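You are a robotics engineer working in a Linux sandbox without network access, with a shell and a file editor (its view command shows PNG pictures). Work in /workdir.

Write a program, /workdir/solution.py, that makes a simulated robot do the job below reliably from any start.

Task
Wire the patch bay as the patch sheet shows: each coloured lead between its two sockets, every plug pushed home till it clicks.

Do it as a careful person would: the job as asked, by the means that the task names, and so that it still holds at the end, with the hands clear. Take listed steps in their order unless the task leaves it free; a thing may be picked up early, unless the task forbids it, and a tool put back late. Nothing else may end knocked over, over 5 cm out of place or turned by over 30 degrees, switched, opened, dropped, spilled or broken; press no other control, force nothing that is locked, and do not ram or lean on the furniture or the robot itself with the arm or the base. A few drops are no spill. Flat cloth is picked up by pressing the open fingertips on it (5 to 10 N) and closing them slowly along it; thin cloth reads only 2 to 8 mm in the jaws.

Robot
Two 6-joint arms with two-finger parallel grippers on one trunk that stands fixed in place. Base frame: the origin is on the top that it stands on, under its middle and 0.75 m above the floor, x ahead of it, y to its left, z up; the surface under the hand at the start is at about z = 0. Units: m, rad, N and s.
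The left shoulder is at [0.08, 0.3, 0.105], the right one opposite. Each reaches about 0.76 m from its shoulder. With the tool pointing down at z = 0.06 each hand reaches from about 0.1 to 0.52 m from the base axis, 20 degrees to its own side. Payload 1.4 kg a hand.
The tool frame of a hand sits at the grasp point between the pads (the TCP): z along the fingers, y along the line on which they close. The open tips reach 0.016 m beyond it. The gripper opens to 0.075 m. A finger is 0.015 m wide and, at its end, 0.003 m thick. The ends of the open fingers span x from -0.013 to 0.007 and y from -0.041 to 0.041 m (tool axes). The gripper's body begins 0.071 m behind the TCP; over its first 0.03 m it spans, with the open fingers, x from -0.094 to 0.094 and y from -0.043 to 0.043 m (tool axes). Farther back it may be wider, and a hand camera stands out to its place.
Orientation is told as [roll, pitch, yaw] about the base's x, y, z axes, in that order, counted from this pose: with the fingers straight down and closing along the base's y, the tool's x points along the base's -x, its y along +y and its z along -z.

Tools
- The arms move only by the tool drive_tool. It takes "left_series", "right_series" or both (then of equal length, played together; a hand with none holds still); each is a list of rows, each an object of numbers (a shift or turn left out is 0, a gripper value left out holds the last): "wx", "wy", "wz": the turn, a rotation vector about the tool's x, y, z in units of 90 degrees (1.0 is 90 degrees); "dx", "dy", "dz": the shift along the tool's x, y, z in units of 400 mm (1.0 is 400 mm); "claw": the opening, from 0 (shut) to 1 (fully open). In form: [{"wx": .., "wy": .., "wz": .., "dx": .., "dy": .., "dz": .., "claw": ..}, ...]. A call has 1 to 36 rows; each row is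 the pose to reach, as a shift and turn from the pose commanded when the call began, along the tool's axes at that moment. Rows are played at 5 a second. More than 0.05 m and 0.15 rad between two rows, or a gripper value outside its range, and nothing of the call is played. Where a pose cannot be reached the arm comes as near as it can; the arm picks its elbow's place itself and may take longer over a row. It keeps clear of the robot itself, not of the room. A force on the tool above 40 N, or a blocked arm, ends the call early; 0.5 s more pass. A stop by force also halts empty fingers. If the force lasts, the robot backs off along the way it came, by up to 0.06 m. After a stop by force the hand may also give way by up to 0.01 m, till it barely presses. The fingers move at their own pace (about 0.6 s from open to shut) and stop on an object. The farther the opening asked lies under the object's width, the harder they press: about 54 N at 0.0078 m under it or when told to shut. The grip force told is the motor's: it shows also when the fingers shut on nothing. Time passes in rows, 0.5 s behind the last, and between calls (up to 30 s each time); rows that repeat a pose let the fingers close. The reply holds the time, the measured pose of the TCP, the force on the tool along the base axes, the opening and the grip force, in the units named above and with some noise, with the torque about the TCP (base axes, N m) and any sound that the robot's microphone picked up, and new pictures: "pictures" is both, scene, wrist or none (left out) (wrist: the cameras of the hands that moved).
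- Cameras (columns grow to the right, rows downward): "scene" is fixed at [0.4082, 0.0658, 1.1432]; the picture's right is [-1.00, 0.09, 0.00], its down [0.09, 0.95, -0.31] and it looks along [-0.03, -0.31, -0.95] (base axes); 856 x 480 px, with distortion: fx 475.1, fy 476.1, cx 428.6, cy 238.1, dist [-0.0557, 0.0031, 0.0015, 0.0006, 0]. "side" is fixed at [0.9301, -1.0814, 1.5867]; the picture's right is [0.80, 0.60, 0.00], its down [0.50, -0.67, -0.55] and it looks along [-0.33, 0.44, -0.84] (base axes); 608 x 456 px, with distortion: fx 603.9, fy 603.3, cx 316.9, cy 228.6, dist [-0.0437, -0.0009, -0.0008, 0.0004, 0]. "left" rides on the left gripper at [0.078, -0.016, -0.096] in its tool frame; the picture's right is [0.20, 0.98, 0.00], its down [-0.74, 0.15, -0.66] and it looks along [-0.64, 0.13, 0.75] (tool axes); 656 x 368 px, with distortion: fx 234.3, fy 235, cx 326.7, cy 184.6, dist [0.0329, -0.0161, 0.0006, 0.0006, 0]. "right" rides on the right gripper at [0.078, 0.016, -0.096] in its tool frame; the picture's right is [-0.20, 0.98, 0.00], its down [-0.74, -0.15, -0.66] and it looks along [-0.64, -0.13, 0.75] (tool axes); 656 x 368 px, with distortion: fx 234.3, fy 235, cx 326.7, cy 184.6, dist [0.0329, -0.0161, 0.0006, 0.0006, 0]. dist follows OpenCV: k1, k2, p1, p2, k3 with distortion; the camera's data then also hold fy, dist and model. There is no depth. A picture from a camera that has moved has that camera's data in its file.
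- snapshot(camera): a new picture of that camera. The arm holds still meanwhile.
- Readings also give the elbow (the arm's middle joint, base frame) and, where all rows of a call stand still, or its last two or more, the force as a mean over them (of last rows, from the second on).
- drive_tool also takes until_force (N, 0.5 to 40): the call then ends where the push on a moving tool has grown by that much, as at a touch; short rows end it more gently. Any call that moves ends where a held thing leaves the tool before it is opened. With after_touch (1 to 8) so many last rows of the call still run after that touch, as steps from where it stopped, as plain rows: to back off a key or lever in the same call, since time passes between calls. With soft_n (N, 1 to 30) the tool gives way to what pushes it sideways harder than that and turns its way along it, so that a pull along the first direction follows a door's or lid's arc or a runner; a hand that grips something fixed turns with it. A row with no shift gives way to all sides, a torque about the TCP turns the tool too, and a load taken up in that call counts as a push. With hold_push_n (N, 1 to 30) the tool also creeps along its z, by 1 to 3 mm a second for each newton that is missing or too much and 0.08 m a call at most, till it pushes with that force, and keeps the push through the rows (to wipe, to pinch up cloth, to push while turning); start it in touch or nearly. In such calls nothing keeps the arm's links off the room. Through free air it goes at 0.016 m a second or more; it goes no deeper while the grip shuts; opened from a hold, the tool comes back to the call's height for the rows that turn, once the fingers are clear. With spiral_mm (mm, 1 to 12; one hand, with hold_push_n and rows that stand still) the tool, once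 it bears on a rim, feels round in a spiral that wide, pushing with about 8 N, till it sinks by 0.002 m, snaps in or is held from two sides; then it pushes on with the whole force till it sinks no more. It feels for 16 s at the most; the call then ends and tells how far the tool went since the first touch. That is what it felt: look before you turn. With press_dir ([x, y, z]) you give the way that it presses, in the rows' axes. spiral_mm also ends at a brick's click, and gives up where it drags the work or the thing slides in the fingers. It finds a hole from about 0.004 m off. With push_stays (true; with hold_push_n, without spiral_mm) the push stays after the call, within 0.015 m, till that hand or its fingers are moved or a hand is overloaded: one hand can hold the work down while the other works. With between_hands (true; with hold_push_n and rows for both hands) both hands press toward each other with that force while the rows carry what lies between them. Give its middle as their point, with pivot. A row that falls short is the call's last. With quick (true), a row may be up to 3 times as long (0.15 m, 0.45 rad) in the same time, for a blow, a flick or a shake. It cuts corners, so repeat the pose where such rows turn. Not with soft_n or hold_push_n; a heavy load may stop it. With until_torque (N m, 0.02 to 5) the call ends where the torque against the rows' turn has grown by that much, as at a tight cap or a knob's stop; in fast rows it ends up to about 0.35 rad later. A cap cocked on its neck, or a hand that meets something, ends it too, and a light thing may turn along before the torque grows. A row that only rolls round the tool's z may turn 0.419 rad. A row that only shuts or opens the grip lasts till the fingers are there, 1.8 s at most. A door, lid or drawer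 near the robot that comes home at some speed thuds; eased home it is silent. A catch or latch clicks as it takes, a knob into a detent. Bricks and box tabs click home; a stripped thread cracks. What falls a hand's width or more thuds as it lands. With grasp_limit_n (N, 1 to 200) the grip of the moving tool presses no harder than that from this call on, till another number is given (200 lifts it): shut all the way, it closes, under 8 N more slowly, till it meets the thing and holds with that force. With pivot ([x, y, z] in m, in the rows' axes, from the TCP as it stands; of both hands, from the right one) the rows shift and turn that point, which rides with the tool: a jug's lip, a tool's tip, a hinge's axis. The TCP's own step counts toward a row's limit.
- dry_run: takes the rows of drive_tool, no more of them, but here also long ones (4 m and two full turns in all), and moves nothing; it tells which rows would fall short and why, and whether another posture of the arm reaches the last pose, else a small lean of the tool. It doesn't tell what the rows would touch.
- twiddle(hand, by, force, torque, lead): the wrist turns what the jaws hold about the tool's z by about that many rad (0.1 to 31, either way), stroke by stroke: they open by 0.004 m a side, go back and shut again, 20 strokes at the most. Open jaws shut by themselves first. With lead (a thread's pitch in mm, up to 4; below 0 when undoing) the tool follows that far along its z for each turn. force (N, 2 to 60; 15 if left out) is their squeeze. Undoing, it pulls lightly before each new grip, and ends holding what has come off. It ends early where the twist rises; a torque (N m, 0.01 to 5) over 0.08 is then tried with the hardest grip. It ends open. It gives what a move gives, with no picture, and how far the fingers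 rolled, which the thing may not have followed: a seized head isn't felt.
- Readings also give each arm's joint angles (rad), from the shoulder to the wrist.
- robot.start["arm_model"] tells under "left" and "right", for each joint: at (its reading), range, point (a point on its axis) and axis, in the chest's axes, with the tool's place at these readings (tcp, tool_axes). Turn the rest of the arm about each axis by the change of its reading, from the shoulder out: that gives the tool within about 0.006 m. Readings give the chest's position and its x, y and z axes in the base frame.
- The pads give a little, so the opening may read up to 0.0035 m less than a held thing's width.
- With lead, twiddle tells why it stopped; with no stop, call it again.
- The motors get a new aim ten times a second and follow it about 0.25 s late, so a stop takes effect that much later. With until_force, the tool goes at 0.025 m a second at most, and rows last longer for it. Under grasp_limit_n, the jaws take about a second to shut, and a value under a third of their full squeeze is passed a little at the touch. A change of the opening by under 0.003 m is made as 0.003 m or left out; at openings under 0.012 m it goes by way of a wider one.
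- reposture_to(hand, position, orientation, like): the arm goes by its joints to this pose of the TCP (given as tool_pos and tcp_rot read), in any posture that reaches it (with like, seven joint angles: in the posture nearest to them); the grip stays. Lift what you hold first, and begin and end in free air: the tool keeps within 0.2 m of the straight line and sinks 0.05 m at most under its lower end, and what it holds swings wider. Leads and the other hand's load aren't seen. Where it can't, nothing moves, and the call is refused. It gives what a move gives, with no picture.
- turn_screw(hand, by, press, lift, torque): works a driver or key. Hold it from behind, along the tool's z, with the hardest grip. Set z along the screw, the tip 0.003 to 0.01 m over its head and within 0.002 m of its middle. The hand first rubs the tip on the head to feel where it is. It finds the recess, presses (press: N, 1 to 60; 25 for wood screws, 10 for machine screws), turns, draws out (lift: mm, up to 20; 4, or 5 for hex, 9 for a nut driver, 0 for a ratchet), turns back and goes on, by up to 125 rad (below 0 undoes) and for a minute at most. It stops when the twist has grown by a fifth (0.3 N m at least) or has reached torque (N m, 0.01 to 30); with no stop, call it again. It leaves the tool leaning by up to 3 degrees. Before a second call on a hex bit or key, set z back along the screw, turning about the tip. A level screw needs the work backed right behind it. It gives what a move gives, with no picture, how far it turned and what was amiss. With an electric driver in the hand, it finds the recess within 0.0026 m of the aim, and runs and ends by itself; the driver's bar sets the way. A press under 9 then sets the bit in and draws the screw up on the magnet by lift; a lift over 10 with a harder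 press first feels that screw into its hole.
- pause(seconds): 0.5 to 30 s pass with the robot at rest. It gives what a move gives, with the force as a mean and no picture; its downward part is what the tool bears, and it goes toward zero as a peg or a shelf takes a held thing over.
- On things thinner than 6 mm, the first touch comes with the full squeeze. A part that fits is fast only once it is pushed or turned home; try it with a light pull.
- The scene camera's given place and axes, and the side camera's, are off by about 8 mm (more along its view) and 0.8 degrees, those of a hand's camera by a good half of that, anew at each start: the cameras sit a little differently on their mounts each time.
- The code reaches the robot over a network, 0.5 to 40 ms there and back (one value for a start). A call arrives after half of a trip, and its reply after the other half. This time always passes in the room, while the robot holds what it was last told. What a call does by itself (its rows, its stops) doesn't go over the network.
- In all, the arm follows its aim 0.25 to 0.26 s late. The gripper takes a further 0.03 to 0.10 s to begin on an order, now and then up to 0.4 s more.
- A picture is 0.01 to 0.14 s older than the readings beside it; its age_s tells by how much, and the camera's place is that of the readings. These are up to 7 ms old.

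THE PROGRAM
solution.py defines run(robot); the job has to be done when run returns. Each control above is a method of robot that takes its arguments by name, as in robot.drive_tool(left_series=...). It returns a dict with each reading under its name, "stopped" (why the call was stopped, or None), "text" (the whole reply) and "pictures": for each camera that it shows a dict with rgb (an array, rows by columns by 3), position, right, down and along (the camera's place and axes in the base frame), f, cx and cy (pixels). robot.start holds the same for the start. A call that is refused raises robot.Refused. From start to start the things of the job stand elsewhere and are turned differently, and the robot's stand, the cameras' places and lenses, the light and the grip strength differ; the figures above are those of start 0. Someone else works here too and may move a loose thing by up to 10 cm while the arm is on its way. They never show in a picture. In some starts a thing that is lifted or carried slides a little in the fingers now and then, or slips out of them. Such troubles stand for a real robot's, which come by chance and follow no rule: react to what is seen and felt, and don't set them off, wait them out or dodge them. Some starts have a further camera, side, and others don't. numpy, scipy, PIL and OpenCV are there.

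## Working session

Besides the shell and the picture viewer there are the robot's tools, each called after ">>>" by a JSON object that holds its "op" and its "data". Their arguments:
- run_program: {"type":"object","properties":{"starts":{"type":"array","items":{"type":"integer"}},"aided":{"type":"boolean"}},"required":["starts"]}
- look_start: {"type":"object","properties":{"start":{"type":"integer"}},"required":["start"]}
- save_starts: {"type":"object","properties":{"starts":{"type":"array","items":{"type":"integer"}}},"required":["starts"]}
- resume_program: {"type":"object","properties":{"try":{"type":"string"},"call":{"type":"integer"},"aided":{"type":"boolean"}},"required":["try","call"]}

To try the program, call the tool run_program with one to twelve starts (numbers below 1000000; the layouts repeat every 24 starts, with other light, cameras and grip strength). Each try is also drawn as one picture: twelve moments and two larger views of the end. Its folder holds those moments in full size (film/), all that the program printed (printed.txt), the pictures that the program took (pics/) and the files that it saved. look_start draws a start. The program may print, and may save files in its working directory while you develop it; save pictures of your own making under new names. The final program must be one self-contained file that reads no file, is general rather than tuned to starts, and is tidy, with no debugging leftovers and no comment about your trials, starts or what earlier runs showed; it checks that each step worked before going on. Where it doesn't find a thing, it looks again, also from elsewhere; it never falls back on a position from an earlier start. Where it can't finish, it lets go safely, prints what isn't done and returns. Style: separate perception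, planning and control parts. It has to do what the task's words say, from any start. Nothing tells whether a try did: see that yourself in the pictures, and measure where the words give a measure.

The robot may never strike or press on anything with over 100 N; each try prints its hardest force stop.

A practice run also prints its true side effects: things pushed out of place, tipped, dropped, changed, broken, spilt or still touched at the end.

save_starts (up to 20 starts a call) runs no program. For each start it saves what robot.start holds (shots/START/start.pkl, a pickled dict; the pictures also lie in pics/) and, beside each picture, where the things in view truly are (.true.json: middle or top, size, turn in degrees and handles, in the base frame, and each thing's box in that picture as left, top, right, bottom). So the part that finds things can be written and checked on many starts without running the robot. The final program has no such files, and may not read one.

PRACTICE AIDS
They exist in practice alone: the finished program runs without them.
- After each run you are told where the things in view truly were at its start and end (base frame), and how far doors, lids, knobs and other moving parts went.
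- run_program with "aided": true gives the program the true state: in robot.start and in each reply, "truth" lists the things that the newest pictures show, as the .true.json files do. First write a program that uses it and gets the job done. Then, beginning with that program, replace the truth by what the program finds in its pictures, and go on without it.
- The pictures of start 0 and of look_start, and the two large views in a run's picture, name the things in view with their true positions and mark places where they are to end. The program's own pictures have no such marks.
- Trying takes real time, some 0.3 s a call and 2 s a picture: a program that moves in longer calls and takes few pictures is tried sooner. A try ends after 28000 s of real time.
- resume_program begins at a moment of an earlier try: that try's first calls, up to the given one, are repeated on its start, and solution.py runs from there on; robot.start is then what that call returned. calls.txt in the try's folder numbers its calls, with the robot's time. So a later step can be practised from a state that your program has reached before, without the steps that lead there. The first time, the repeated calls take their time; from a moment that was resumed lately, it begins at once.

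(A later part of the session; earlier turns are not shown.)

```bash
cd /workdir; cat src/00* src/10_geometry.py src/20_bay.py 2>/dev/null
```

```text
"""Wire the patch bay as the patch sheet shows.

Parts: geometry, perception (bay, sheet, plugs), arm model, planning, control, the job.
Units are metres and radians unless a name says otherwise.
"""
import re

import cv2
import numpy as np
from scipy.optimize import least_squares
from scipy.spatial.transform import Rotation

# =============================================================================
# Geometry
# =============================================================================

UP = np.array([0.0, 0.0, 1.0])
FINGERS_DOWN = np.diag([-1.0, 1.0, -1.0])


def norm(v):
    return np.linalg.norm(v, axis=-1)


def unit(v):
    v = np.asarray(v, float)
    return v / np.maximum(norm(v), 1e-9)[..., None]


def ramp(x, low, high):
    """0 at low, 1 at high, linear in between."""
    return np.clip((x - low) / (high - low), 0.0, 1.0)


def turn(rotvec):
    rotvec = np.asarray(rotvec, float)
    return Rotation.from_rotvec(rotvec.reshape(-1, 3)).as_matrix().reshape(rotvec.shape + (3,))


def rotvec_of(R):
    return Rotation.from_matrix(R.reshape(-1, 3, 3)).as_rotvec().reshape(R.shape[:-1])


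def attitude(heading_deg, tilt_deg=0.0, roll_deg=0.0):
    """Tool axes; a positive tilt lowers the camera and swings the fingers away from it."""
    heading, tilt, roll = (np.radians(angle)[..., None] for angle in (heading_deg, tilt_deg, roll_deg))
    return turn(heading * UP) @ turn(tilt * [0, -1, 0]) @ turn(roll * [1, 0, 0]) @ FINGERS_DOWN


class Pose:
    """A place and three axes (the columns of R), or a stack of them."""

    def __init__(self, p, R=None):
        self.p = np.asarray(p, float)
        self.R = np.eye(3) if R is None else np.asarray(R, float)

    @staticmethod
    def stack(poses):
        return Pose([pose.p for pose in poses], [pose.R for pose in poses])

    @staticmethod
    def placing(own_point, at, R):
        """The pose with axes R that brings its own point to the place at."""
        p = at - R @ own_point
        return Pose(p, np.broadcast_to(R, p.shape + (3,)))

    def __getitem__(self, index):
        return Pose(self.p[index], self.R[index])

    def __matmul__(self, other):
        return Pose(self.p + (self.R @ other.p[..., None])[..., 0], self.R @ other.R)

    def inverse(self):
        back = np.swapaxes(self.R, -1, -2)
        return Pose(-(back @ self.p[..., None])[..., 0], back)

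    def to_world(self, points):
        origin = self.p[..., None, :] if self.p.ndim > 1 else self.p
        return np.asarray(points, float) @ np.swapaxes(self.R, -1, -2) + origin

    def to_own(self, points):
        return (np.asarray(points, float) - self.p) @ self.R

    def shifted(self, step):
        return Pose(self.p + step, self.R)

    def nudged(self, step):
        """Shifted by step[:3] and turned by step[3:], both along the outer axes."""
        return Pose(self.p + step[:3], turn(step[3:]) @ self.R)

    def gap_to(self, other):
        """Distance and angle to another pose."""
        return norm(other.p - self.p), norm(rotvec_of(np.swapaxes(self.R, -1, -2) @ other.R))


class View:
    """A picture with its lens and the pose of its camera."""

    def __init__(self, picture):
        self.rgb = np.asarray(picture["rgb"])
        u, _, vt = np.linalg.svd(np.column_stack([picture[k] for k in ("right", "down", "along")]))
        self.pose = Pose(picture["position"], u @ vt)
        self.focal = np.array([picture["f"], picture.get("fy", picture["f"])], float)
        self.middle = np.array([picture["cx"], picture["cy"]], float)
        self.dist = np.asarray(picture.get("dist", np.zeros(5)), float)
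        self.open = np.ones(self.rgb.shape[:2], np.float32)
        self.logs = np.log(self.rgb.astype(np.float32) + 6)
        self.grey = np.log(self.rgb.mean(axis=2, dtype=np.float32) + 12)
        self.channels = {}

    def project(self, points, pose=None):
        """Pixels of the points; far outside the picture for points that the lens can't see."""
        own = (pose or self.pose).to_own(points)
        depth = np.maximum(own[..., 2], 1e-4)
        x, y = own[..., 0] / depth, own[..., 1] / depth
        r2 = np.minimum(x * x + y * y, 3.5)
        k1, k2, p1, p2, k3 = self.dist
        gain = 1 + r2 * (k1 + r2 * (k2 + r2 * k3))
        bent = np.stack([x * gain + 2 * p1 * np.clip(x * y, -2, 2) + p2 * (r2 + 2 * np.minimum(x * x, r2)),
                         y * gain + 2 * p2 * np.clip(x * y, -2, 2) + p1 * (r2 + 2 * np.minimum(y * y, r2))], -1)
        return np.clip(bent * self.focal + self.middle, -2e4, 2e4)

    def rays(self, pixels):
        lens = np.array([[self.focal[0], 0, self.middle[0]], [0, self.focal[1], self.middle[1]], [0, 0, 1]])
        flat = cv2.undistortPoints(np.asarray(pixels, float).reshape(-1, 1, 2), lens, self.dist).reshape(-1, 2)
        return unit(np.column_stack([flat, np.ones(len(flat))]) @ self.pose.R.T)

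    def sample(self, image, points):
        """Values of an image of this view where the points are seen."""
        return sample_image(image, self.project(points))


def sample_image(image, pixels):
    """Interpolated values at the pixels; 0 outside the image."""
    flat = pixels.reshape(-1, 2).astype(np.float32)
    padded = np.vstack([flat, np.zeros((-len(flat) % 512, 2), np.float32)]).reshape(-1, 512, 2)
    values = cv2.remap(image, padded, None, cv2.INTER_LINEAR, borderMode=cv2.BORDER_CONSTANT)
    return values.reshape((-1,) + image.shape[2:])[:len(flat)].reshape(pixels.shape[:-1] + image.shape[2:])


def plane_grid(half_x, half_y, cell):
    """Points of a grid in the plane z = 0: rows along x, columns along y."""
    nx, ny = round(half_x / cell), round(half_y / cell)
    x, y = np.meshgrid(np.arange(-nx, nx + 1) * cell, np.arange(-ny, ny + 1) * cell, indexing="ij")
    return np.stack([x, y, np.zeros_like(x)], -1)


def peak_of(scores):
    """Height of the highest peak, and its offset in cells from the middle of the scores."""
    i, j = np.unravel_index(np.argmax(scores), scores.shape)
    place = np.array([i, j], float)
    if 0 < i < scores.shape[0] - 1 and 0 < j < scores.shape[1] - 1:
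        for axis, (before, at, after) in enumerate((scores[i - 1:i + 2, j], scores[i, j - 1:j + 2])):
            place[axis] += 0.5 * (before - after) / min(before + after - 2 * at, -1e-9)
    return float(scores[i, j]), place - (np.array(scores.shape) - 1) / 2


# =============================================================================
# Perception: the bay
# =============================================================================

BAY_HEIGHT = 0.045
BAY_HALF = np.array([0.050, 0.1335])
SOCKETS = np.array([[(row - 0.5) * 0.038, (column - 2.5) * 0.043, 0.0]
                    for row in range(2) for column in range(6)])


def plate_look(points):
    """Rough brightness of the bay's top at points in its own frame, without the lettering."""
    x, y = points[..., 0], points[..., 1]
    look = np.where(x < -0.0325, 1.25, np.where((x > 0.033) & (x < 0.048), 0.3, 1.0))
    radius = norm(points[..., None, :] - SOCKETS).min(axis=-1)
    look = look * np.interp(radius * 1000, [3.2, 3.6, 4.4, 4.8, 8.7, 9.3], [0, 0.9, 0.9, 0, 0, 1])
    return np.where((abs(x) < BAY_HALF[0]) & (abs(y) < BAY_HALF[1]), look, 0.0).astype(np.float32)


def local_contrast(image, valid, fine, coarse):
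    """Band-pass with its amplitude evened out, so that shade and glare count little."""
    def blur(values, sigma):
        return cv2.GaussianBlur(values * valid, (0, 0), sigma) / (cv2.GaussianBlur(valid, (0, 0), sigma) + 1e-3)
    band = blur(image, fine) - blur(image, coarse)
    return band / np.sqrt(blur(band * band, coarse) + 0.005) * valid


def find_plate(view, guess, reach, turns_deg):
    """The bay's pose as this view has it, searched for round a guess, and how well it matches."""
    cell = 0.0015
    half = BAY_HALF + 0.012
    look = plate_look(plane_grid(*half, cell))
    look = local_contrast(look, np.ones_like(look), 1.0, 5.0)
    grid = plane_grid(*(half + reach), cell)
    best = (-1.0, guess)
    for angle in np.radians(turns_deg):
        pose = Pose(guess.p, turn([0, 0, angle]) @ guess.R)
        pixels = view.project(pose.to_world(grid))
        seen = local_contrast(sample_image(view.grey, pixels), np.floor(sample_image(view.open, pixels) + 1e-3), 1.0, 5.0)
        score, cells = peak_of(cv2.matchTemplate(seen, look, cv2.TM_CCORR) / np.sum(look * look))
        if score > best[0]:
            best = (score, Pose(pose.to_world(np.append(cells * cell, 0)), pose.R))
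    return best[1], best[0]


def spot_sockets(view, bay, reach, which=range(len(SOCKETS))):
    """Numbers and pixels of the empty sockets that show within reach of where they are expected."""
    cell, half = 0.0004, 0.0116
    look = cv2.GaussianBlur(plate_look(plane_grid(half, half, cell) + SOCKETS[2]), (0, 0), 1.3)
    grid = plane_grid(half + reach, half + reach, cell)
    numbers, pixels = [], []
    for number in which:
        patch = view.sample(view.grey, bay.to_world(grid + SOCKETS[number]))
        score, cells = peak_of(cv2.matchTemplate(patch, look, cv2.TM_CCOEFF_NORMED))
        place = SOCKETS[number] + np.append(cells * cell, 0)
        disc = bay.to_world(plane_grid(0.009, 0.009, 0.003) + place)
        if score > 0.6 and np.abs(cells).max() * cell < reach - cell and view.sample(view.open, disc).min() > 0.9:
            numbers.append(number)
            pixels.append(view.project(bay.to_world(place)))
    return np.array(numbers, int), np.array(pixels).reshape(-1, 2)


def fit_camera(view, points, pixels, slack, turn_slack):
    """The camera pose near the view's own that brings the points to the pixels, and their errors."""
    scale = np.repeat([slack, turn_slack], 3)

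    def errors(step):
        return view.project(points, view.pose.nudged(step * scale)) - pixels
    step = least_squares(lambda s: np.append(errors(s) / 0.3, s), np.zeros(6), loss="soft_l1").x
    return view.pose.nudged(step * scale), norm(errors(step))


def survey_sockets(view, bay):
    """Numbers and pixels of the sockets in a view whose pose may be off by centimetres."""
    seen, score = find_plate(view, bay, 0.04, [-3, 0, 3])
    told = view.pose
    view.pose = bay @ seen.inverse() @ told
    for reach in (0.008, 0.004, 0.002):
        numbers, pixels = spot_sockets(view, bay, reach)
        if len(numbers) < 4:
            break
        view.pose, errors = fit_camera(view, bay.to_world(SOCKETS[numbers]), pixels, 0.01, 0.05)
        numbers, pixels = numbers[errors < 0.6], pixels[errors < 0.6]
    view.pose = told
    return (numbers, pixels) if score > 0.2 and len(numbers) >= 5 else None


def fix_view(view, bay, empty):
    """Correct the pose of a hand camera, and of its tool, by the empty sockets. Gives those that were seen."""
    reckoned, seen = view.pose, ([], [])
    for reach in (0.007, 0.003):
        numbers, pixels = spot_sockets(view, bay, reach, empty)
        view.pose = reckoned
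        while len(numbers) >= 2:
            pose, errors = fit_camera(view, bay.to_world(SOCKETS[numbers]), pixels, 0.002, 0.005)
            if errors.max() < 0.9:
                view.pose, seen = pose, (numbers, pixels)
                break
            numbers, pixels = np.delete(numbers, errors.argmax()), np.delete(pixels, errors.argmax(), axis=0)
    view.tool = view.pose @ reckoned.inverse() @ view.tool
    return seen
```

```bash
cd /workdir; cat src/30_plugs.py src/35_sheet.py
```

```text
# =============================================================================
# Perception: plugs
# =============================================================================

# Places along a plug, counted from its middle toward its tip, and its radii.
BOOT_END, SHOULDER, COLLAR, SHAFT, TIP = -0.0385, -0.0277, 0.0026, 0.0086, 0.0385
RINGS = (0.0231, 0.0291)
BARREL_RADIUS, SHAFT_RADIUS = 0.0068, 0.0032
PLUG_SPACING = 0.048

# Hue as an angle in the plane (log red/green, log green/blue), its spread, and the least chroma.
HUES = {"yellow": (80, 20, 0.5), "orange": (47, 17, 0.7), "purple": (-56, 25, 0.3), "blue": (-132, 25, 0.3), "white": None}


class Plug:
    """A plug's middle and the direction of its tip, or a stack of them."""

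    def __init__(self, middle, axis, score=0.0):
        self.middle, self.axis, self.score = np.asarray(middle, float), unit(axis), score

    @staticmethod
    def through(point, place, axis):
        """The plug whose given place along it lies at the point."""
        return Plug(point - place * unit(axis), axis)

    def at(self, place):
        return self.middle + place * self.axis

    @property
    def tip(self):
        return self.at(TIP)

    @property
    def lean(self):
        return np.degrees(np.arccos(np.clip(-self.axis[..., 2], -1, 1)))

    def moved(self, pose):
        return Plug(pose.to_world(self.middle), self.axis @ pose.R.T, self.score)


def colour_match(logs, colour):
    """From 0 to 1, how well logarithms of (red, green, blue) fit the colour's name."""
    u, v = logs[..., 0] - logs[..., 1], logs[..., 1] - logs[..., 2]
    chroma = np.hypot(u, v)
    if not HUES.get(colour):
        lit = ramp(logs[..., 1], 3.0, 4.2) if colour == "white" else 1.0
        return lit * ramp(np.hypot(u - 0.04, v - 0.04), 0.45, 0.22)
    hue, spread, least = HUES[colour]
    off = (np.degrees(np.arctan2(v, u)) - hue + 180) % 360 - 180
    return ramp(chroma, 0.5 * least, 1.3 * least) * ramp(abs(off), 1.2 * spread, 0.6 * spread)


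def channels_of(view, colour):
    """Brightness, two chroma channels and the match with the colour, as one image."""
    if colour not in view.channels:
        logs = cv2.GaussianBlur(view.logs, (0, 0), 0.8)
        image = np.dstack([cv2.GaussianBlur(view.grey, (0, 0), 0.5), logs[..., 0] - logs[..., 1],
                           logs[..., 1] - logs[..., 2], colour_match(logs, colour)])
        view.channels[colour] = image.astype(np.float32)
    return view.channels[colour]


def probe_table():
    """Groups of points on a plug as a camera sees it.

    A point is (along, aside, toward the camera) in metres, then (along, aside) in steps of about a pixel.
    """
    def front(place, radius, angle, step=0):
        return place, radius * np.sin(angle), radius * np.cos(angle), step, 0

    def flanks(places, radius):
        return [[(place, side * radius, 0, 0, side * step) for place in places for side in (-1, 1)] for step in (-1, 1)]

    def across(place, radius, angles):
        return [[front(place, radius, angle, step) for angle in angles] for step in (-1, 1)]

    barrel = np.linspace(SHOULDER + 0.004, COLLAR - 0.003, 4)
    return {
        "skin": [[front(place, BARREL_RADIUS, angle) for place in barrel] for angle in (-0.6, 0, 0.6)],
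        "barrel flanks": flanks(barrel, BARREL_RADIUS),
        "collar flanks": flanks([(COLLAR + SHAFT) / 2], BARREL_RADIUS),
        "shaft flanks": flanks([0.014, 0.020, 0.0263], SHAFT_RADIUS),
        "boot flanks": flanks([-0.033], 0.004),
        "shoulder": across(SHOULDER, BARREL_RADIUS, (-0.4, 0, 0.4)),
        "collar": across(COLLAR, BARREL_RADIUS, (-0.6, 0, 0.6)),
        "collar end": across(SHAFT, BARREL_RADIUS, (-0.9, 0.9)),
        "boot": [[front(-0.034, 0.004, angle) for angle in (-0.3, 0.3)]],
        "cable": [[front(place, 0.0025, 0) for place in (-0.043, -0.049)]],
        "rings": [[front(place + shift, SHAFT_RADIUS, angle) for place in RINGS for angle in (-0.4, 0.4)]
                  for shift in (-0.0024, 0, 0.0024)],
        "beside": [[(place, side * 0.011, 0, 0, side) for place in barrel[1:3] for side in (-1, 1)]],
    }


PROBES = {name: np.array(points, float) for name, points in probe_table().items()}


def plug_evidence(view, colour, plugs, blur=0.0, shaft=1.0):
    """From about 0 to 1 for each of the plugs: how well the view shows it. A blur forgives that much error."""
    eye = view.pose.p - plugs.middle
    aside = unit(np.cross(plugs.axis, eye))
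    axes = np.stack([plugs.axis, aside, np.cross(aside, plugs.axis)], 1)
    pixel = norm(eye) / view.focal[0]
    step = np.maximum(pixel, blur)
    table = np.concatenate([points.reshape(-1, 5) for points in PROBES.values()])
    own = table[:, :3] + step[:, None, None] * np.pad(table[:, 3:], ((0, 0), (0, 1)))
    values = view.sample(channels_of(view, colour), plugs.middle[:, None] + own @ axes)
    ends = np.cumsum([points[..., 0].size for points in PROBES.values()])[:-1]
    seen = {name: part.reshape((len(step),) + points.shape[:2] + (4,))
            for (name, points), part in zip(PROBES.items(), np.split(values, ends, axis=1))}

    def soft(x, scale=0.35):
        return x / (abs(x) + scale)

    def edge(name):
        jump = seen[name][:, 0] - seen[name][:, 1]
        return soft(norm(jump[..., :3] * [1, 0.7, 0.7])).mean(axis=1)

    def mean(name, channel):
        return seen[name][..., channel].mean(axis=(1, 2))

    skin, rings = seen["skin"], seen["rings"][..., 0]
    tint = mean("skin", 3)
    rough = soft(norm(np.diff(skin[..., :3], axis=2)), 0.6).mean(axis=(1, 2))
    shoulder = soft(np.diff(seen["shoulder"][..., 0], axis=1)).mean(axis=(1, 2))
    boot = soft(skin[:, 1, :, 0].mean(axis=1) - mean("boot", 0))
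    ring = soft(np.minimum(rings[:, 0], rings[:, 2]) - rings[:, 1], 0.2).mean(axis=1)
    score = (2.5 * edge("barrel flanks") + 0.7 * edge("collar flanks") + 0.4 * edge("boot flanks") + shoulder + 0.7 * boot
             + edge("collar") + 0.6 * edge("collar end") - 2.0 * rough + 2.0 * tint + 0.5 * mean("cable", 3)
             + shaft * (1.2 * edge("shaft flanks") + 1.5 * ring * ramp(step, 0.0016, 0.0008)))
    if HUES.get(colour):
        score -= 0.7 * mean("beside", 3) + 0.7 * seen["collar"][:, 1, :, 3].mean(axis=1)
    inside = (skin[..., 0] > 0).all(axis=(1, 2))
    return inside * score * (0.4 + 0.6 * ramp(tint, 0.0, 0.4)) / (6.0 + 1.2 * shaft)


def best_plug(judge, build, seeds, spread, rounds=7, starts=4, count=150):
    """Climb from the best seeds to the parameters whose plug the judge likes most.

    build makes plugs of parameters; judge(plugs, blur) scores them; spread is how far apart the seeds are.
    """
    random = np.random.default_rng(0)
    scores = np.concatenate([judge(build(seeds[i:i + 2000]), 0.002) for i in range(0, len(seeds), 2000)])
    chosen = []
    for index in np.argsort(-scores)[:200]:
        if len(chosen) < starts and all(np.abs((seeds[index] - other) / spread).max() > 2 for other in chosen):
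            chosen.append(seeds[index])
    found = []
    for centre in chosen:
        shape = np.diag(np.square(spread))
        for blur in np.geomspace(0.0015, 0.0002, rounds):
            tries = np.vstack([centre, random.multivariate_normal(centre, shape, count)])
            elite = tries[np.argsort(-judge(build(tries), blur))[:count // 8]]
            shape = 0.25 * shape + 0.9 * np.cov(elite.T)
            centre = elite[:count // 20].mean(axis=0)
        plugs = build(centre[None])
        found.append(Plug(plugs.middle[0], plugs.axis[0], float(judge(plugs, 0.0)[0])))
    return sorted(found, key=lambda plug: -plug.score)


def judge_in(views, colour, shaft=1.0):
    return lambda plugs, blur: np.mean([plug_evidence(view, colour, plugs, blur, shaft) for view in views], axis=0)


def grid_of(*axes):
    return np.stack(np.meshgrid(*axes, indexing="ij"), -1).reshape(-1, len(axes))


def lying_plugs(view, colour, centre, reach, height=0.0):
    """Plugs that lie flat at the height, within reach (x, y) of the centre; the best first."""
    cell = 0.004
    places = grid_of(*[np.arange(at - half, at + half, cell) for at, half in zip(centre, reach)])
    points = np.column_stack([places, np.full(len(places), height + BARREL_RADIUS)])
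    blob = np.mean([view.sample(channels_of(view, colour), points + shift)
                    for shift in 0.003 * np.array([[1, 0, 0], [-1, 0, 0], [0, 1, 0], [0, -1, 0]])], axis=0)
    likely = blob[:, 3] * view.sample(view.open, points) * (1 if HUES[colour] else ramp(blob[:, 0], 3.5, 5.6))
    chosen = np.argsort(-likely)[:600]
    chosen = chosen[likely[chosen] > 0.15]
    if not len(chosen):
        return []
    seeds = np.array([[x, y, angle] for x, y in places[chosen] for angle in np.radians(np.arange(0, 360, 15))])

    def build(x):
        axis = np.column_stack([np.cos(x[:, 2]), np.sin(x[:, 2]), np.zeros(len(x))])
        return Plug.through(np.column_stack([x[:, :2], np.full(len(x), height + BARREL_RADIUS)]), (SHOULDER + COLLAR) / 2, axis)
    return distinct(best_plug(judge_in([view], colour), build, seeds, np.array([0.003, 0.003, 0.15])))


def distinct(plugs):
    kept = []
    for plug in plugs:
        if all(norm(plug.at(-0.013) - other.at(-0.013)) > 0.012 for other in kept):
            kept.append(plug)
    return kept


def held_plug(views, colour, guess, spread):
    """The plug in the jaws, in the tool's frame, from views in which it sat the same way."""
    def build(x):
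        pitch = np.arctan2(guess.axis[0], guess.axis[2]) + x[:, 3]
        axis = np.column_stack([np.sin(pitch), x[:, 4], np.cos(pitch)])
        facing = np.column_stack([np.cos(pitch), np.zeros(len(x)), -np.sin(pitch)])
        plugs = Plug(guess.middle * [1, 0, 1] + x[:, :1] * axis + x[:, 1:2] * facing + x[:, 2:3] * [0, 1, 0], axis)
        plugs.doubt = 0.008 * np.sum(np.square(x / doubt), axis=1)
        return plugs

    def judge(plugs, blur):
        return np.mean([plug_evidence(view, colour, plugs.moved(view.tool), blur) for view in views], axis=0) - plugs.doubt
    colour = colour if HUES[colour] else "grey"
    doubt = np.array([3 * spread, spread, 0.002, 15 * spread, 0.03])
    seeds = np.random.default_rng(0).normal(size=(1200, 5)) * doubt
    return best_plug(judge, build, seeds, np.array([0.002, 0.002, 0.001, 0.04, 0.02]), rounds=10, starts=2)[0]


def standing_plugs(views, colour, near, reach, most_lean=0.5, shaft=1.0):
    """Plugs whose tips are within reach (x, y, z) of a point, upright or leaning; the best first."""
    def build(x):
        return Plug.through(near + x[:, :3] * (np.array(reach) > 0), TIP, np.column_stack([x[:, 3:], -np.ones(len(x))]))
    count = int(np.clip(6000 * most_lean * np.prod(np.array(reach) / 0.01 + 0.3), 600, 30000))
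    seeds = np.random.default_rng(0).uniform(-1, 1, (count, 5)) * np.append(reach, [most_lean] * 2)
    spread = np.append(np.clip(reach, 0.0005, 0.004), [0.08, 0.08])
    return distinct(best_plug(judge_in(views, colour, shaft), build, seeds, spread, rounds=10))


def seated_plug(views, colour, hole):
    """The plug that sits in a socket, loosely or all the way home."""
    def build(x):
        axis = np.column_stack([x[:, 3:], -np.ones(len(x))])
        return Plug.through(hole + x[:, :3] * [1, 1, 0], SHAFT + abs(x[:, 2:3]), axis)
    seeds = np.random.default_rng(0).uniform([-0.002, -0.002, 0, -0.15, -0.15], [0.002, 0.002, 0.022, 0.15, 0.15], (900, 5))
    return best_plug(judge_in(views, colour, 0.0), build, seeds, np.array([0.001, 0.001, 0.003, 0.04, 0.04]), starts=2)[0]


# =============================================================================
# Perception: the patch sheet
# =============================================================================

# The card's face has x up the card and y to the reader's right; its stand has x toward the reader.
CARD_LEAN, CARD_LENGTH, CARD_HALF_WIDTH, STAND_DEPTH = np.radians(30), 0.245, 0.17, 0.153
CARD_FACE = Pose(np.zeros(3), turn([0, -np.pi / 2 - CARD_LEAN, 0]))
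CARD_DOTS = np.array([[0.174 - 0.045 * row, (column - 2.5) * 0.051, 0.0] for row in range(2) for column in range(6)])


def card_look(points):
    """Rough brightness of the card at points of its face, whatever wiring it shows."""
    up, aside = points[..., 0] * 1000, abs(points[..., 1]) * 1000
    panel = np.interp(up, [93, 96, 112, 115, 189, 191, 208, 212], [1, -0.4, -0.4, 0.35, 0.35, 0.8, 0.7, 1])
    return np.where(up < 0, -0.4, np.where(aside < 158, panel, 1.0)).astype(np.float32)


def find_card(view, guess, reach, turns_deg, cell):
    """The pose of the card's stand, searched for within reach (x, y) of a guess, and how well it matches."""
    middle = np.array([0.112, 0.0, 0.0])
    look = card_look(plane_grid(0.124, 0.166, cell) + middle)
    look = local_contrast(look, np.ones_like(look), 0.7, 0.02 / cell)
    grid = plane_grid(0.124 + 2 * cell, 0.166 + reach[1], cell) + middle
    best = (-1.0, guess)
    for angle, ahead in grid_of(np.radians(turns_deg), np.arange(-reach[0], reach[0] + 1e-6, 2 * cell)):
        face = guess @ Pose(np.zeros(3), turn([0, 0, angle])) @ Pose([ahead, 0, 0]) @ CARD_FACE
        pixels = view.project(face.to_world(grid))
        valid = np.floor(sample_image(view.open, pixels) + 1e-3)
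        seen = local_contrast(sample_image(view.grey, pixels), valid, 0.7, 0.02 / cell)
        score, cells = peak_of(cv2.matchTemplate(seen, look, cv2.TM_CCORR) / np.sum(look * look))
        if score > best[0]:
            best = (score, face @ Pose(np.append(cells * cell, 0)) @ CARD_FACE.inverse())
    return best[1], best[0]


def dot_colours(view, stand):
    """For each dot of the diagram, how well it fits each colour or is blank; nothing where it is hidden."""
    face = stand @ CARD_FACE
    angles = np.radians(np.arange(0, 360, 30))
    circle = np.column_stack([np.cos(angles), np.sin(angles), 0 * angles])
    shifts = plane_grid(0.006, 0.008, 0.002).reshape(-1, 1, 1, 3)
    inner, outer = (face.to_world(shifts + CARD_DOTS[:, None] + radius * circle) for radius in (0.005, 0.0135))
    logs = np.median(view.sample(view.logs, inner), axis=2) - np.median(view.sample(view.logs, outer), axis=2)
    best = np.argmax(norm(view.sample(view.logs, inner) - np.median(view.sample(view.logs, outer), axis=2, keepdims=True))
                     .min(axis=2).clip(0, 0.6).sum(axis=1))
    logs, shown = logs[best], view.sample(view.open, inner[best]).min(axis=1) > 0.9
    light, plain = logs.mean(axis=1), colour_match(logs, "grey")
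    fits = [colour_match(logs, colour) if HUES[colour] else plain * ramp(light, 0.05, 0.25) for colour in HUES]
    return np.column_stack(fits + [plain * ramp(light, -0.15, -0.4)]) * shown[:, None]


def wiring_of(fits):
    """The two sockets of each colour, if every dot is clear and the dots pair up."""
    ranked = np.sort(fits, axis=1)
    pairs = {colour: np.flatnonzero(fits.argmax(axis=1) == i).tolist() for i, colour in enumerate(HUES)}
    pairs = {colour: tuple(pair) for colour, pair in pairs.items() if pair}
    clear = (ranked[:, -1] > 2 * ranked[:, -2] + 0.25).all() and all(len(pair) == 2 for pair in pairs.values())
    return pairs if clear and pairs else None


def survey_card(view, around):
    """The pose of the card's stand somewhere round a place, and the colours of its dots, or None."""
    stand, score = find_card(view, Pose(around * [1, 1, 0]), (0.25, 0.45), range(-40, 41, 8), 0.008)
    for reach, swing, cell in ((0.024, 3.0, 0.004), (0.008, 1.0, 0.002)):
        level = Pose(stand.p * [1, 1, 0], stand.R)
        stand, score = find_card(view, level, (reach, reach), swing * np.arange(-3, 4), cell)
    return (Pose(stand.p * [1, 1, 0], stand.R), dot_colours(view, stand)) if score > 0.42 else None
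```

```bash
cd /workdir; cat src/50_arm.py src/55_room.py src/60_table.py
```

```text
# =============================================================================
# Arm model: kinematics, and what the joint readings are off by
# =============================================================================

JOINTS = [0, 1, 3, 4, 5, 6]


class Arm:
    """Kinematics of one arm, with joint offsets, sag and the hand camera's mounting error."""

    LINK_MASSES = (1.0, 1.0, 0.5, 0.9)
    SAG_PER_NM = np.radians([0.0, 0.14, 0.11, 0.4, 0.5, 0.0])
    SLACK = np.radians([0.0, -0.85, 0.15, 0.0, 0.0, 0.0])
    GIVE_PER_NM = 1 / np.array([80.0, 80.0, 80.0, 9.3, 9.5, 10.0])

    def __init__(self, start, side):
        model = start["arm_model"][side]
        chest = Pose(start["chest position"], np.transpose(start["chest axes"]))
        self.rest = np.array(model["at"])[JOINTS]
        self.low, self.high = np.array(model["range"])[JOINTS].T
        self.points = chest.to_world(np.array(model["point"])[JOINTS])
        self.axes = unit(np.array(model["axis"])[JOINTS]) @ chest.R.T
        u, _, vt = np.linalg.svd(np.transpose(model["tool_axes"]))
        self.tool = chest @ Pose(model["tcp"], u @ vt)
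        self.ahead, _ = self.inverse(Pose(self.points[0] * [1, 1, 0] + [0.27, 0.0, 0.12], FINGERS_DOWN))
        self.adjust(np.zeros(15))

    def adjust(self, errors):
        """Take the joints' offsets, the camera's mounting error, and the error of the tool's place right ahead."""
        self.offsets, self.mount = self.SLACK + errors[:6], errors[6:12]
        bent = self.ahead + self.offsets + self.sag(self.ahead)
        self.shift = errors[12:15] + self.forward(self.ahead).p - self.forward(bent).p

    def chain(self, q):
        """Tool pose, joint points and joint axes at the angles q (which may be stacked)."""
        link = Pose(np.zeros(q.shape[:-1] + (3,)), np.broadcast_to(np.eye(3), q.shape[:-1] + (3, 3)))
        turns = turn(self.axes * (q - self.rest)[..., None])
        points, axes = [], []
        for i, point in enumerate(self.points):
            points.append(link.p + link.R @ point)
            axes.append(link.R @ self.axes[i])
            link = link @ Pose(point - turns[..., i, :, :] @ point, turns[..., i, :, :])
        return link @ self.tool, np.stack(points, -2), np.stack(axes, -2)

    def forward(self, q):
        return self.chain(q)[0]

    def inverse(self, goal, margin=0.0):
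        """Joint angles nearest to the goal pose(s) within the joints' ranges, and by how much they miss."""
        away = goal.p - self.points[0]
        q = np.zeros(goal.p.shape[:-1] + (6,)) + [0.0, 0.5, 1.3, 1.1, np.pi / 2, 0.0]
        q[..., 0] = np.arctan2(away[..., 1], away[..., 0]) * self.axes[0, 2]
        low, high = self.low + margin, self.high - margin
        for _ in range(25):
            tool, points, axes = self.chain(q)
            miss = np.concatenate([goal.p - tool.p, 0.1 * rotvec_of(goal.R @ np.swapaxes(tool.R, -1, -2))], -1)
            effect = np.concatenate([np.cross(axes, tool.p[..., None, :] - points), 0.1 * axes], -1)
            pull = (effect @ miss[..., None])[..., 0]
            effect = effect * ~(((q <= low) & (pull < 0)) | ((q >= high) & (pull > 0)))[..., None]
            step = np.linalg.solve(effect @ np.swapaxes(effect, -1, -2) + 1e-4 * np.eye(6), effect @ miss[..., None])[..., 0]
            q = np.clip(q + step / np.maximum(1, 2.5 * np.abs(step).max(axis=-1, keepdims=True)), low, high)
            if np.abs(step).max() < 1e-4:
                break
        return q, norm(miss)

    def sag(self, q):
        """How far the weight of the links bends each joint."""
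        tool, points, axes = self.chain(q)
        joint = np.moveaxis(points, -2, 0)
        centres = ((joint[1] + joint[2]) / 2, (joint[2] + joint[3]) / 2, joint[4], joint[5] + 0.03 * tool.R[..., 2])
        torque = 0.0
        for centre, mass, carriers in zip(centres, self.LINK_MASSES, (2, 3, 4, 6)):
            moment = np.cross(centre[..., None, :] - points, -9.8 * mass * UP)
            torque = torque + np.sum(axes * moment, axis=-1) * (np.arange(6) < carriers)
        return torque * self.SAG_PER_NM

    def correction(self, q):
        """The motion that takes the hand from where it is read to where it truly is."""
        return self.forward(q + self.offsets + self.sag(q)).shifted(self.shift) @ self.forward(q).inverse()

    def true_camera(self, q, told):
        return self.correction(q) @ told @ Pose(self.mount[:3], turn(self.mount[3:]))

    def reading_for(self, goal):
        """The pose(s) to command for the true goal, or for the nearest that the joints allow."""
        q, _ = self.inverse(goal.shifted(-self.shift))
        q = q - self.offsets - self.sag(q)
        cramped = ((q < self.low + 0.02) | (q > self.high - 0.02)).any(axis=-1)
        if cramped.any():
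            q = np.where(cramped[..., None], self.inverse(self.forward(q), 0.02)[0], q)
        return self.forward(q)

    def braced(self, goal, point, force):
        """What to aim at so that the soft joints hold the goal while a point of the tool exerts the force."""
        q, _ = self.inverse(goal)
        tool, points, axes = self.chain(q)
        torque = np.sum(axes * np.cross(tool.to_world(point) - points, force), axis=-1)
        return self.forward(q + torque * self.GIVE_PER_NM)

    def reaches(self, goal, margin=0.04):
        """Whether the true goal(s) can be had with that much room to the joints' limits."""
        q, miss = self.inverse(goal.shifted(-self.shift), -0.1)
        q = q - self.offsets - self.sag(q)
        return (miss < 5e-4) & ((q > self.low + margin) & (q < self.high - margin)).all(axis=-1)


class Calibration:
    """Fits the arm's errors and the bay's pose to all sightings of the sockets so far."""

    SPREAD = np.concatenate([np.radians([0.6, 0.4, 0.4, 2.4, 2.0, 2.2]), [0.003, 0.003, 0.007], [0.008] * 3,
                             [0.002] * 3, [0.03, 0.03, 0.05]])

    def __init__(self, arm, bay):
        self.arm, self.first_guess, self.bay = arm, bay, bay
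        self.values = np.zeros(len(self.SPREAD))
        self.sightings = []

    def add(self, view, numbers, pixels):
        self.lens = view
        self.sightings.append((view.angles, view.told, numbers, pixels))

    def fit(self):
        """Gives the typical error, in pixels, of each sighting."""
        angles, told, numbers, pixels = zip(*self.sightings)
        angles, told = np.array(angles), Pose.stack(told)
        which = np.repeat(np.arange(len(numbers)), [len(part) for part in numbers])
        sockets, pixels = SOCKETS[np.concatenate(numbers)], np.concatenate(pixels)

        def errors(values):
            x = values * self.SPREAD
            self.arm.adjust(x[:15])
            self.bay = self.first_guess.nudged(np.array([x[15], x[16], 0, 0, 0, x[17]]))
            seen = self.arm.true_camera(angles, told).inverse()[which].to_world(self.bay.to_world(sockets)[:, None])
            return self.lens.project(seen[:, 0], Pose(np.zeros(3))) - pixels
        self.values = least_squares(lambda x: np.append(errors(x) / 1.2, x), self.values,
                                    loss="soft_l1", f_scale=2.0, max_nfev=12).x
        left = norm(errors(self.values))
        return np.array([np.median(left[which == i]) for i in range(len(numbers))])


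# =============================================================================
# Planning: what the hand has to keep clear of
# =============================================================================

PAD = np.array([-0.004, 0.0, 0.012])
FINGERTIP = np.array([-0.003, 0.0, 0.016])
CAMERA = np.array([0.078, 0.016, -0.096])
ARCH_TOP = 0.22


def ahead(heading_deg):
    angle = np.radians(heading_deg)
    return np.stack([np.cos(angle), np.sin(angle), np.zeros_like(angle)], -1)


def heading_of(vector):
    return np.degrees(np.arctan2(vector[..., 1], vector[..., 0]))


def stance_of(pose):
    """Heading and tilt of the tool, in degrees."""
    heading = heading_of(np.cross(pose.R[:, 1], UP))
    return heading, np.degrees(np.arctan2(pose.R[:, 2] @ ahead(heading), -pose.R[2, 2]))


def tool_at(point, place, heading, tilt):
    """The tool pose(s) with that heading and tilt that bring a point of the tool to the place."""
    return Pose.placing(point, place, attitude(heading, tilt))


def hand_spheres(width):
    """Centres and radii of spheres along the edges of the fingers, the palm and the camera, in the tool's frame."""
    spheres = [(x, side * (width / 2 + 0.003 + 0.022 * part), 0.016 - 0.087 * part, 0.0)
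               for part in np.linspace(0, 1, 6) for side in (-1, 1)
               for x in np.linspace(0.007, -0.013 - 0.082 * part, 2 + round(2 * part))]
    spheres += [(x, y, z, 0.0) for x in (-0.095, -0.05, 0.0) for y in (-0.043, 0.0, 0.043) for z in (-0.071, -0.101)]
    spheres += [(0.085, 0.016, -0.105, 0.028), (0.04, 0.008, -0.115, 0.025), (0.0, 0.0, -0.13, 0.04), (0.0, 0.0, -0.19, 0.04)]
    spheres = np.array(spheres)
    return spheres[:, :3], spheres[:, 3]


class Room:
    """The bay, the sheet's stand and the robot's own trunk and shoulder."""

    def __init__(self, bay, stand, shoulder):
        self.bay, self.stand, self.shoulder = bay, stand, shoulder
        self.holes = bay.to_world(SOCKETS)

    def gaps(self, points, headroom=0.0):
        """How far points are from the nearest of these things; headroom makes the bay that much taller."""
        own = self.bay.to_own(points)
        beyond = np.concatenate([abs(own[..., :2]) - BAY_HALF, own[..., 2:] - headroom], -1)
        bay = norm(np.maximum(beyond, 0)) + np.minimum(beyond.max(axis=-1), 0)
        own = self.stand.to_own(points)
        beyond = np.stack([own[..., 0] * np.cos(CARD_LEAN) + own[..., 2] * np.sin(CARD_LEAN), -own[..., 0] - STAND_DEPTH,
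                           abs(own[..., 1]) - CARD_HALF_WIDTH, own[..., 2] - CARD_LENGTH * np.cos(CARD_LEAN)], -1)
        stand = norm(np.maximum(beyond, 0)) + np.minimum(beyond.max(axis=-1), 0)
        shoulder = np.maximum(norm(points[..., :2] - self.shoulder[:2]) - 0.06, points[..., 2] - 0.17)
        return np.minimum.reduce([bay, stand, shoulder, norm(points[..., :2]) - 0.088])

    def clearance(self, poses, width=0.03, headroom=0.0):
        """How far the hand is from the nearest of these things at the pose(s)."""
        centres, radii = hand_spheres(width)
        return (self.gaps(poses.to_world(centres), headroom) - radii).min(axis=-1)

    def blank_out(self, view):
        """Mark the bay and the sheet in a view as no place for a lead that lies on the table."""
        box = grid_of([-1, 1], [-1, 1], [-1, 0]) * np.append(BAY_HALF - 0.002, BAY_HEIGHT)
        card = (self.stand @ CARD_FACE).to_world(grid_of([0.005, CARD_LENGTH], [-CARD_HALF_WIDTH, CARD_HALF_WIDTH], [0]))
        for corners in (self.bay.to_world(box), card):
            shares = np.linspace(0, 1, 12)[:, None, None, None]
            edges = (shares * corners[:, None] + (1 - shares) * corners).reshape(-1, 3)
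            own = view.pose.to_own(edges)
            edges = edges[norm(own[:, :2]) < 1.85 * own[:, 2]]
            if len(edges) > 2:
                cv2.fillConvexPoly(view.open, cv2.convexHull(view.project(edges).astype(np.int32)), 0.0)


# =============================================================================
# Planning: moves over the table
# =============================================================================

GRIP_PLACE = -0.015
STEEP = -34.0


def on_table(place, heading, tilt):
    """Tool pose(s) with the pads over the place and the fingertips just on the table."""
    pose = tool_at(PAD, place, heading, tilt)
    lowest = pose.to_world([[-0.011, 0, 0.016], [0.005, 0, 0.016]])[..., 2].min(axis=-1)
    return pose.shifted(-lowest[..., None] * UP)


def wrapped(degrees):
    return (degrees + 180) % 360 - 180


class TablePlanner:
    """Finds reachable, clear poses to look at a lead, take a plug, drag it, and stand it up.

    A plug can be set into a socket only if it was taken steeply, from beyond its cable end. The wrist
    allows that near the shoulder alone, so a lead that lies farther out is first dragged to a stage there.
    """

    def __init__(self, arm, room):
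        self.arm, self.room = arm, room
        spots = grid_of(room.bay.p[0] + np.arange(-0.13, 0.061, 0.019), room.bay.p[1] + np.arange(-0.38, 0.381, 0.019),
                        [0.0], np.arange(-70, 71, 10.0))
        spots = spots[room.gaps(spots[:, :3]) > 0.035]
        spots = spots[self.feasible(on_table(spots[:, :3], spots[:, 3], STEEP), 0.012, 0.075)]
        self.stages = spots[room.gaps(spots[:, :3] - 0.055 * ahead(spots[:, 3])) > 0.012]

    def feasible(self, poses, gap, margin=0.05):
        good = self.room.clearance(poses) > gap
        if good.any():
            good[good] = self.arm.reaches(poses[good], margin)
        return good

    def first_feasible(self, paths, gap, margin=0.05):
        """The number of the first of the paths whose poses are all feasible, or None."""
        for start in range(0, len(paths.p), 60):
            good = self.feasible(paths[start:start + 60], gap, margin).all(axis=-1)
            if good.any():
                return start + int(good.argmax())
        return None

    def viewpoint(self, target, distance, heading):
        """A pose from which the hand's camera sees the target clear of the fingers."""
        tries = grid_of(np.arange(-120, 121, 15.0), [-10.0, 0.0, 10.0, 20.0, 30.0], [0.012, 0.06], [0.0, 0.05, 0.1])
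        tries = tries[np.argsort(abs(tries[:, 0] - heading) / 30 + abs(tries[:, 1]) / 12 + 20 * tries[:, 2] + 25 * tries[:, 3])]
        seen = np.column_stack([tries[:, 2], np.zeros(len(tries)), distance + tries[:, 3]])
        R = attitude(tries[:, 0], tries[:, 1])
        poses = Pose(target - (R @ seen[..., None])[..., 0], R)
        best = self.first_feasible(poses[:, None], 0.02)
        return None if best is None else poses[best]

    def steepest(self, place, heading, least):
        """The pose with the pads at the place that is tilted back as far as the wrist allows."""
        poses = tool_at(PAD, place, heading, np.arange(least, 45.0))
        return poses[int(self.arm.reaches(poses, 0.05).argmax())]

    def grasp(self, plugs, handicaps):
        """The plug to take, and the heading and tilt to take it with; None if none can be had."""
        tries = grid_of(np.arange(len(plugs)), [0, -9, 9, 180], np.append([STEEP, STEEP + 1.5], np.arange(STEEP + 3, 35, 4)))
        which, skew, tilts = tries[:, 0].astype(int), tries[:, 1], tries[:, 2]
        costs = np.array(handicaps)[which] + np.minimum(abs(skew), 60) + tilts + 20 * (tilts > STEEP + 3)
        order = np.argsort(costs, kind="stable")
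        which, tilts = which[order], tilts[order]
        headings = wrapped(np.array([heading_of(-plug.axis) for plug in plugs])[which] + skew[order])
        poses = on_table(np.array([plug.at(GRIP_PLACE) for plug in plugs])[which], headings, tilts)
        best = self.first_feasible(poses[:, None], 0.003, 0.045)
        return None if best is None else (plugs[which[best]], headings[best], tilts[best])

    def drag(self, pose, plug, side, others, least):
        """Poses that drag the plug in the jaws to a stage, or that at least turn it toward one."""
        place = plug.at(GRIP_PLACE) * [1, 1, 0]
        heading, tilt = stance_of(pose)
        spots, swing = self.stages[:, :3], wrapped(self.stages[:, 3] - heading_of(-plug.axis))
        partner = spots + side * PLUG_SPACING * ahead(self.stages[:, 3] + 90)
        costs = norm(spots - place) + 0.0012 * abs(swing)
        costs += 0.2 * (costs < least) + 3 * np.maximum(0.025 - self.room.gaps(partner), 0)
        for other in others:
            costs += 2 * np.maximum(0.04 - norm(spots - other * [1, 1, 0]), 0)
        order = np.argsort(costs)[:400]
        parts = np.linspace(0, 1, 7)[1:]
        for share in (1.0, 0.6, 0.3, 0.0):
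            places = place + parts[:, None] * (spots[order] - place)[:, None]
            paths = on_table(places, heading + share * swing[order, None] * parts, tilt)
            paths = paths[(self.room.gaps(places) > 0.008).all(axis=1)]
            best = self.first_feasible(paths, 0.002, 0.0)
            if best is not None:
                return list(paths[best])
        return None

    def raising(self, pose, held, side):
        """Poses that stand the held plug upright close over the table, so that the lead keeps its shape."""
        heading, tilt = stance_of(pose)
        start = pose.to_world(held.tip)
        tries = grid_of(np.arange(-0.02, 0.2, 0.02), np.arange(-0.2, 0.21, 0.02), np.arange(-60, 61, 10.0))
        ends = start * [1, 1, 0] + np.column_stack([tries[:, :2], np.full(len(tries), 0.022)])
        partner = ends * [1, 1, 0] + side * 0.055 * ahead(tries[:, 2] + 90)
        costs = norm(tries[:, :2] - [0.04, 0]) + 0.001 * abs(tries[:, 2] - heading)
        costs += 3 * np.maximum(0.04 - self.room.gaps(partner), 0) + 3 * np.maximum(ends[:, 0] - self.room.bay.p[0] - 0.08, 0)
        order = np.argsort(costs)
        parts = np.array([0.3, 0.5, 0.75, 1.0])
        paths = tool_at(held.tip, start + 0.008 * UP + parts[:, None] * (ends[order] - start)[:, None],
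                        heading + parts * (tries[order, 2:] - heading), tilt + parts * (upright_tilt(held) - tilt))
        best = self.first_feasible(paths, 0.008, 0.03)
        return None if best is None else list(paths[best])


def upright_tilt(held):
    """The tool's tilt at which the plug in its jaws points straight down."""
    return np.degrees(np.arctan2(held.axis[0], held.axis[2]))
```

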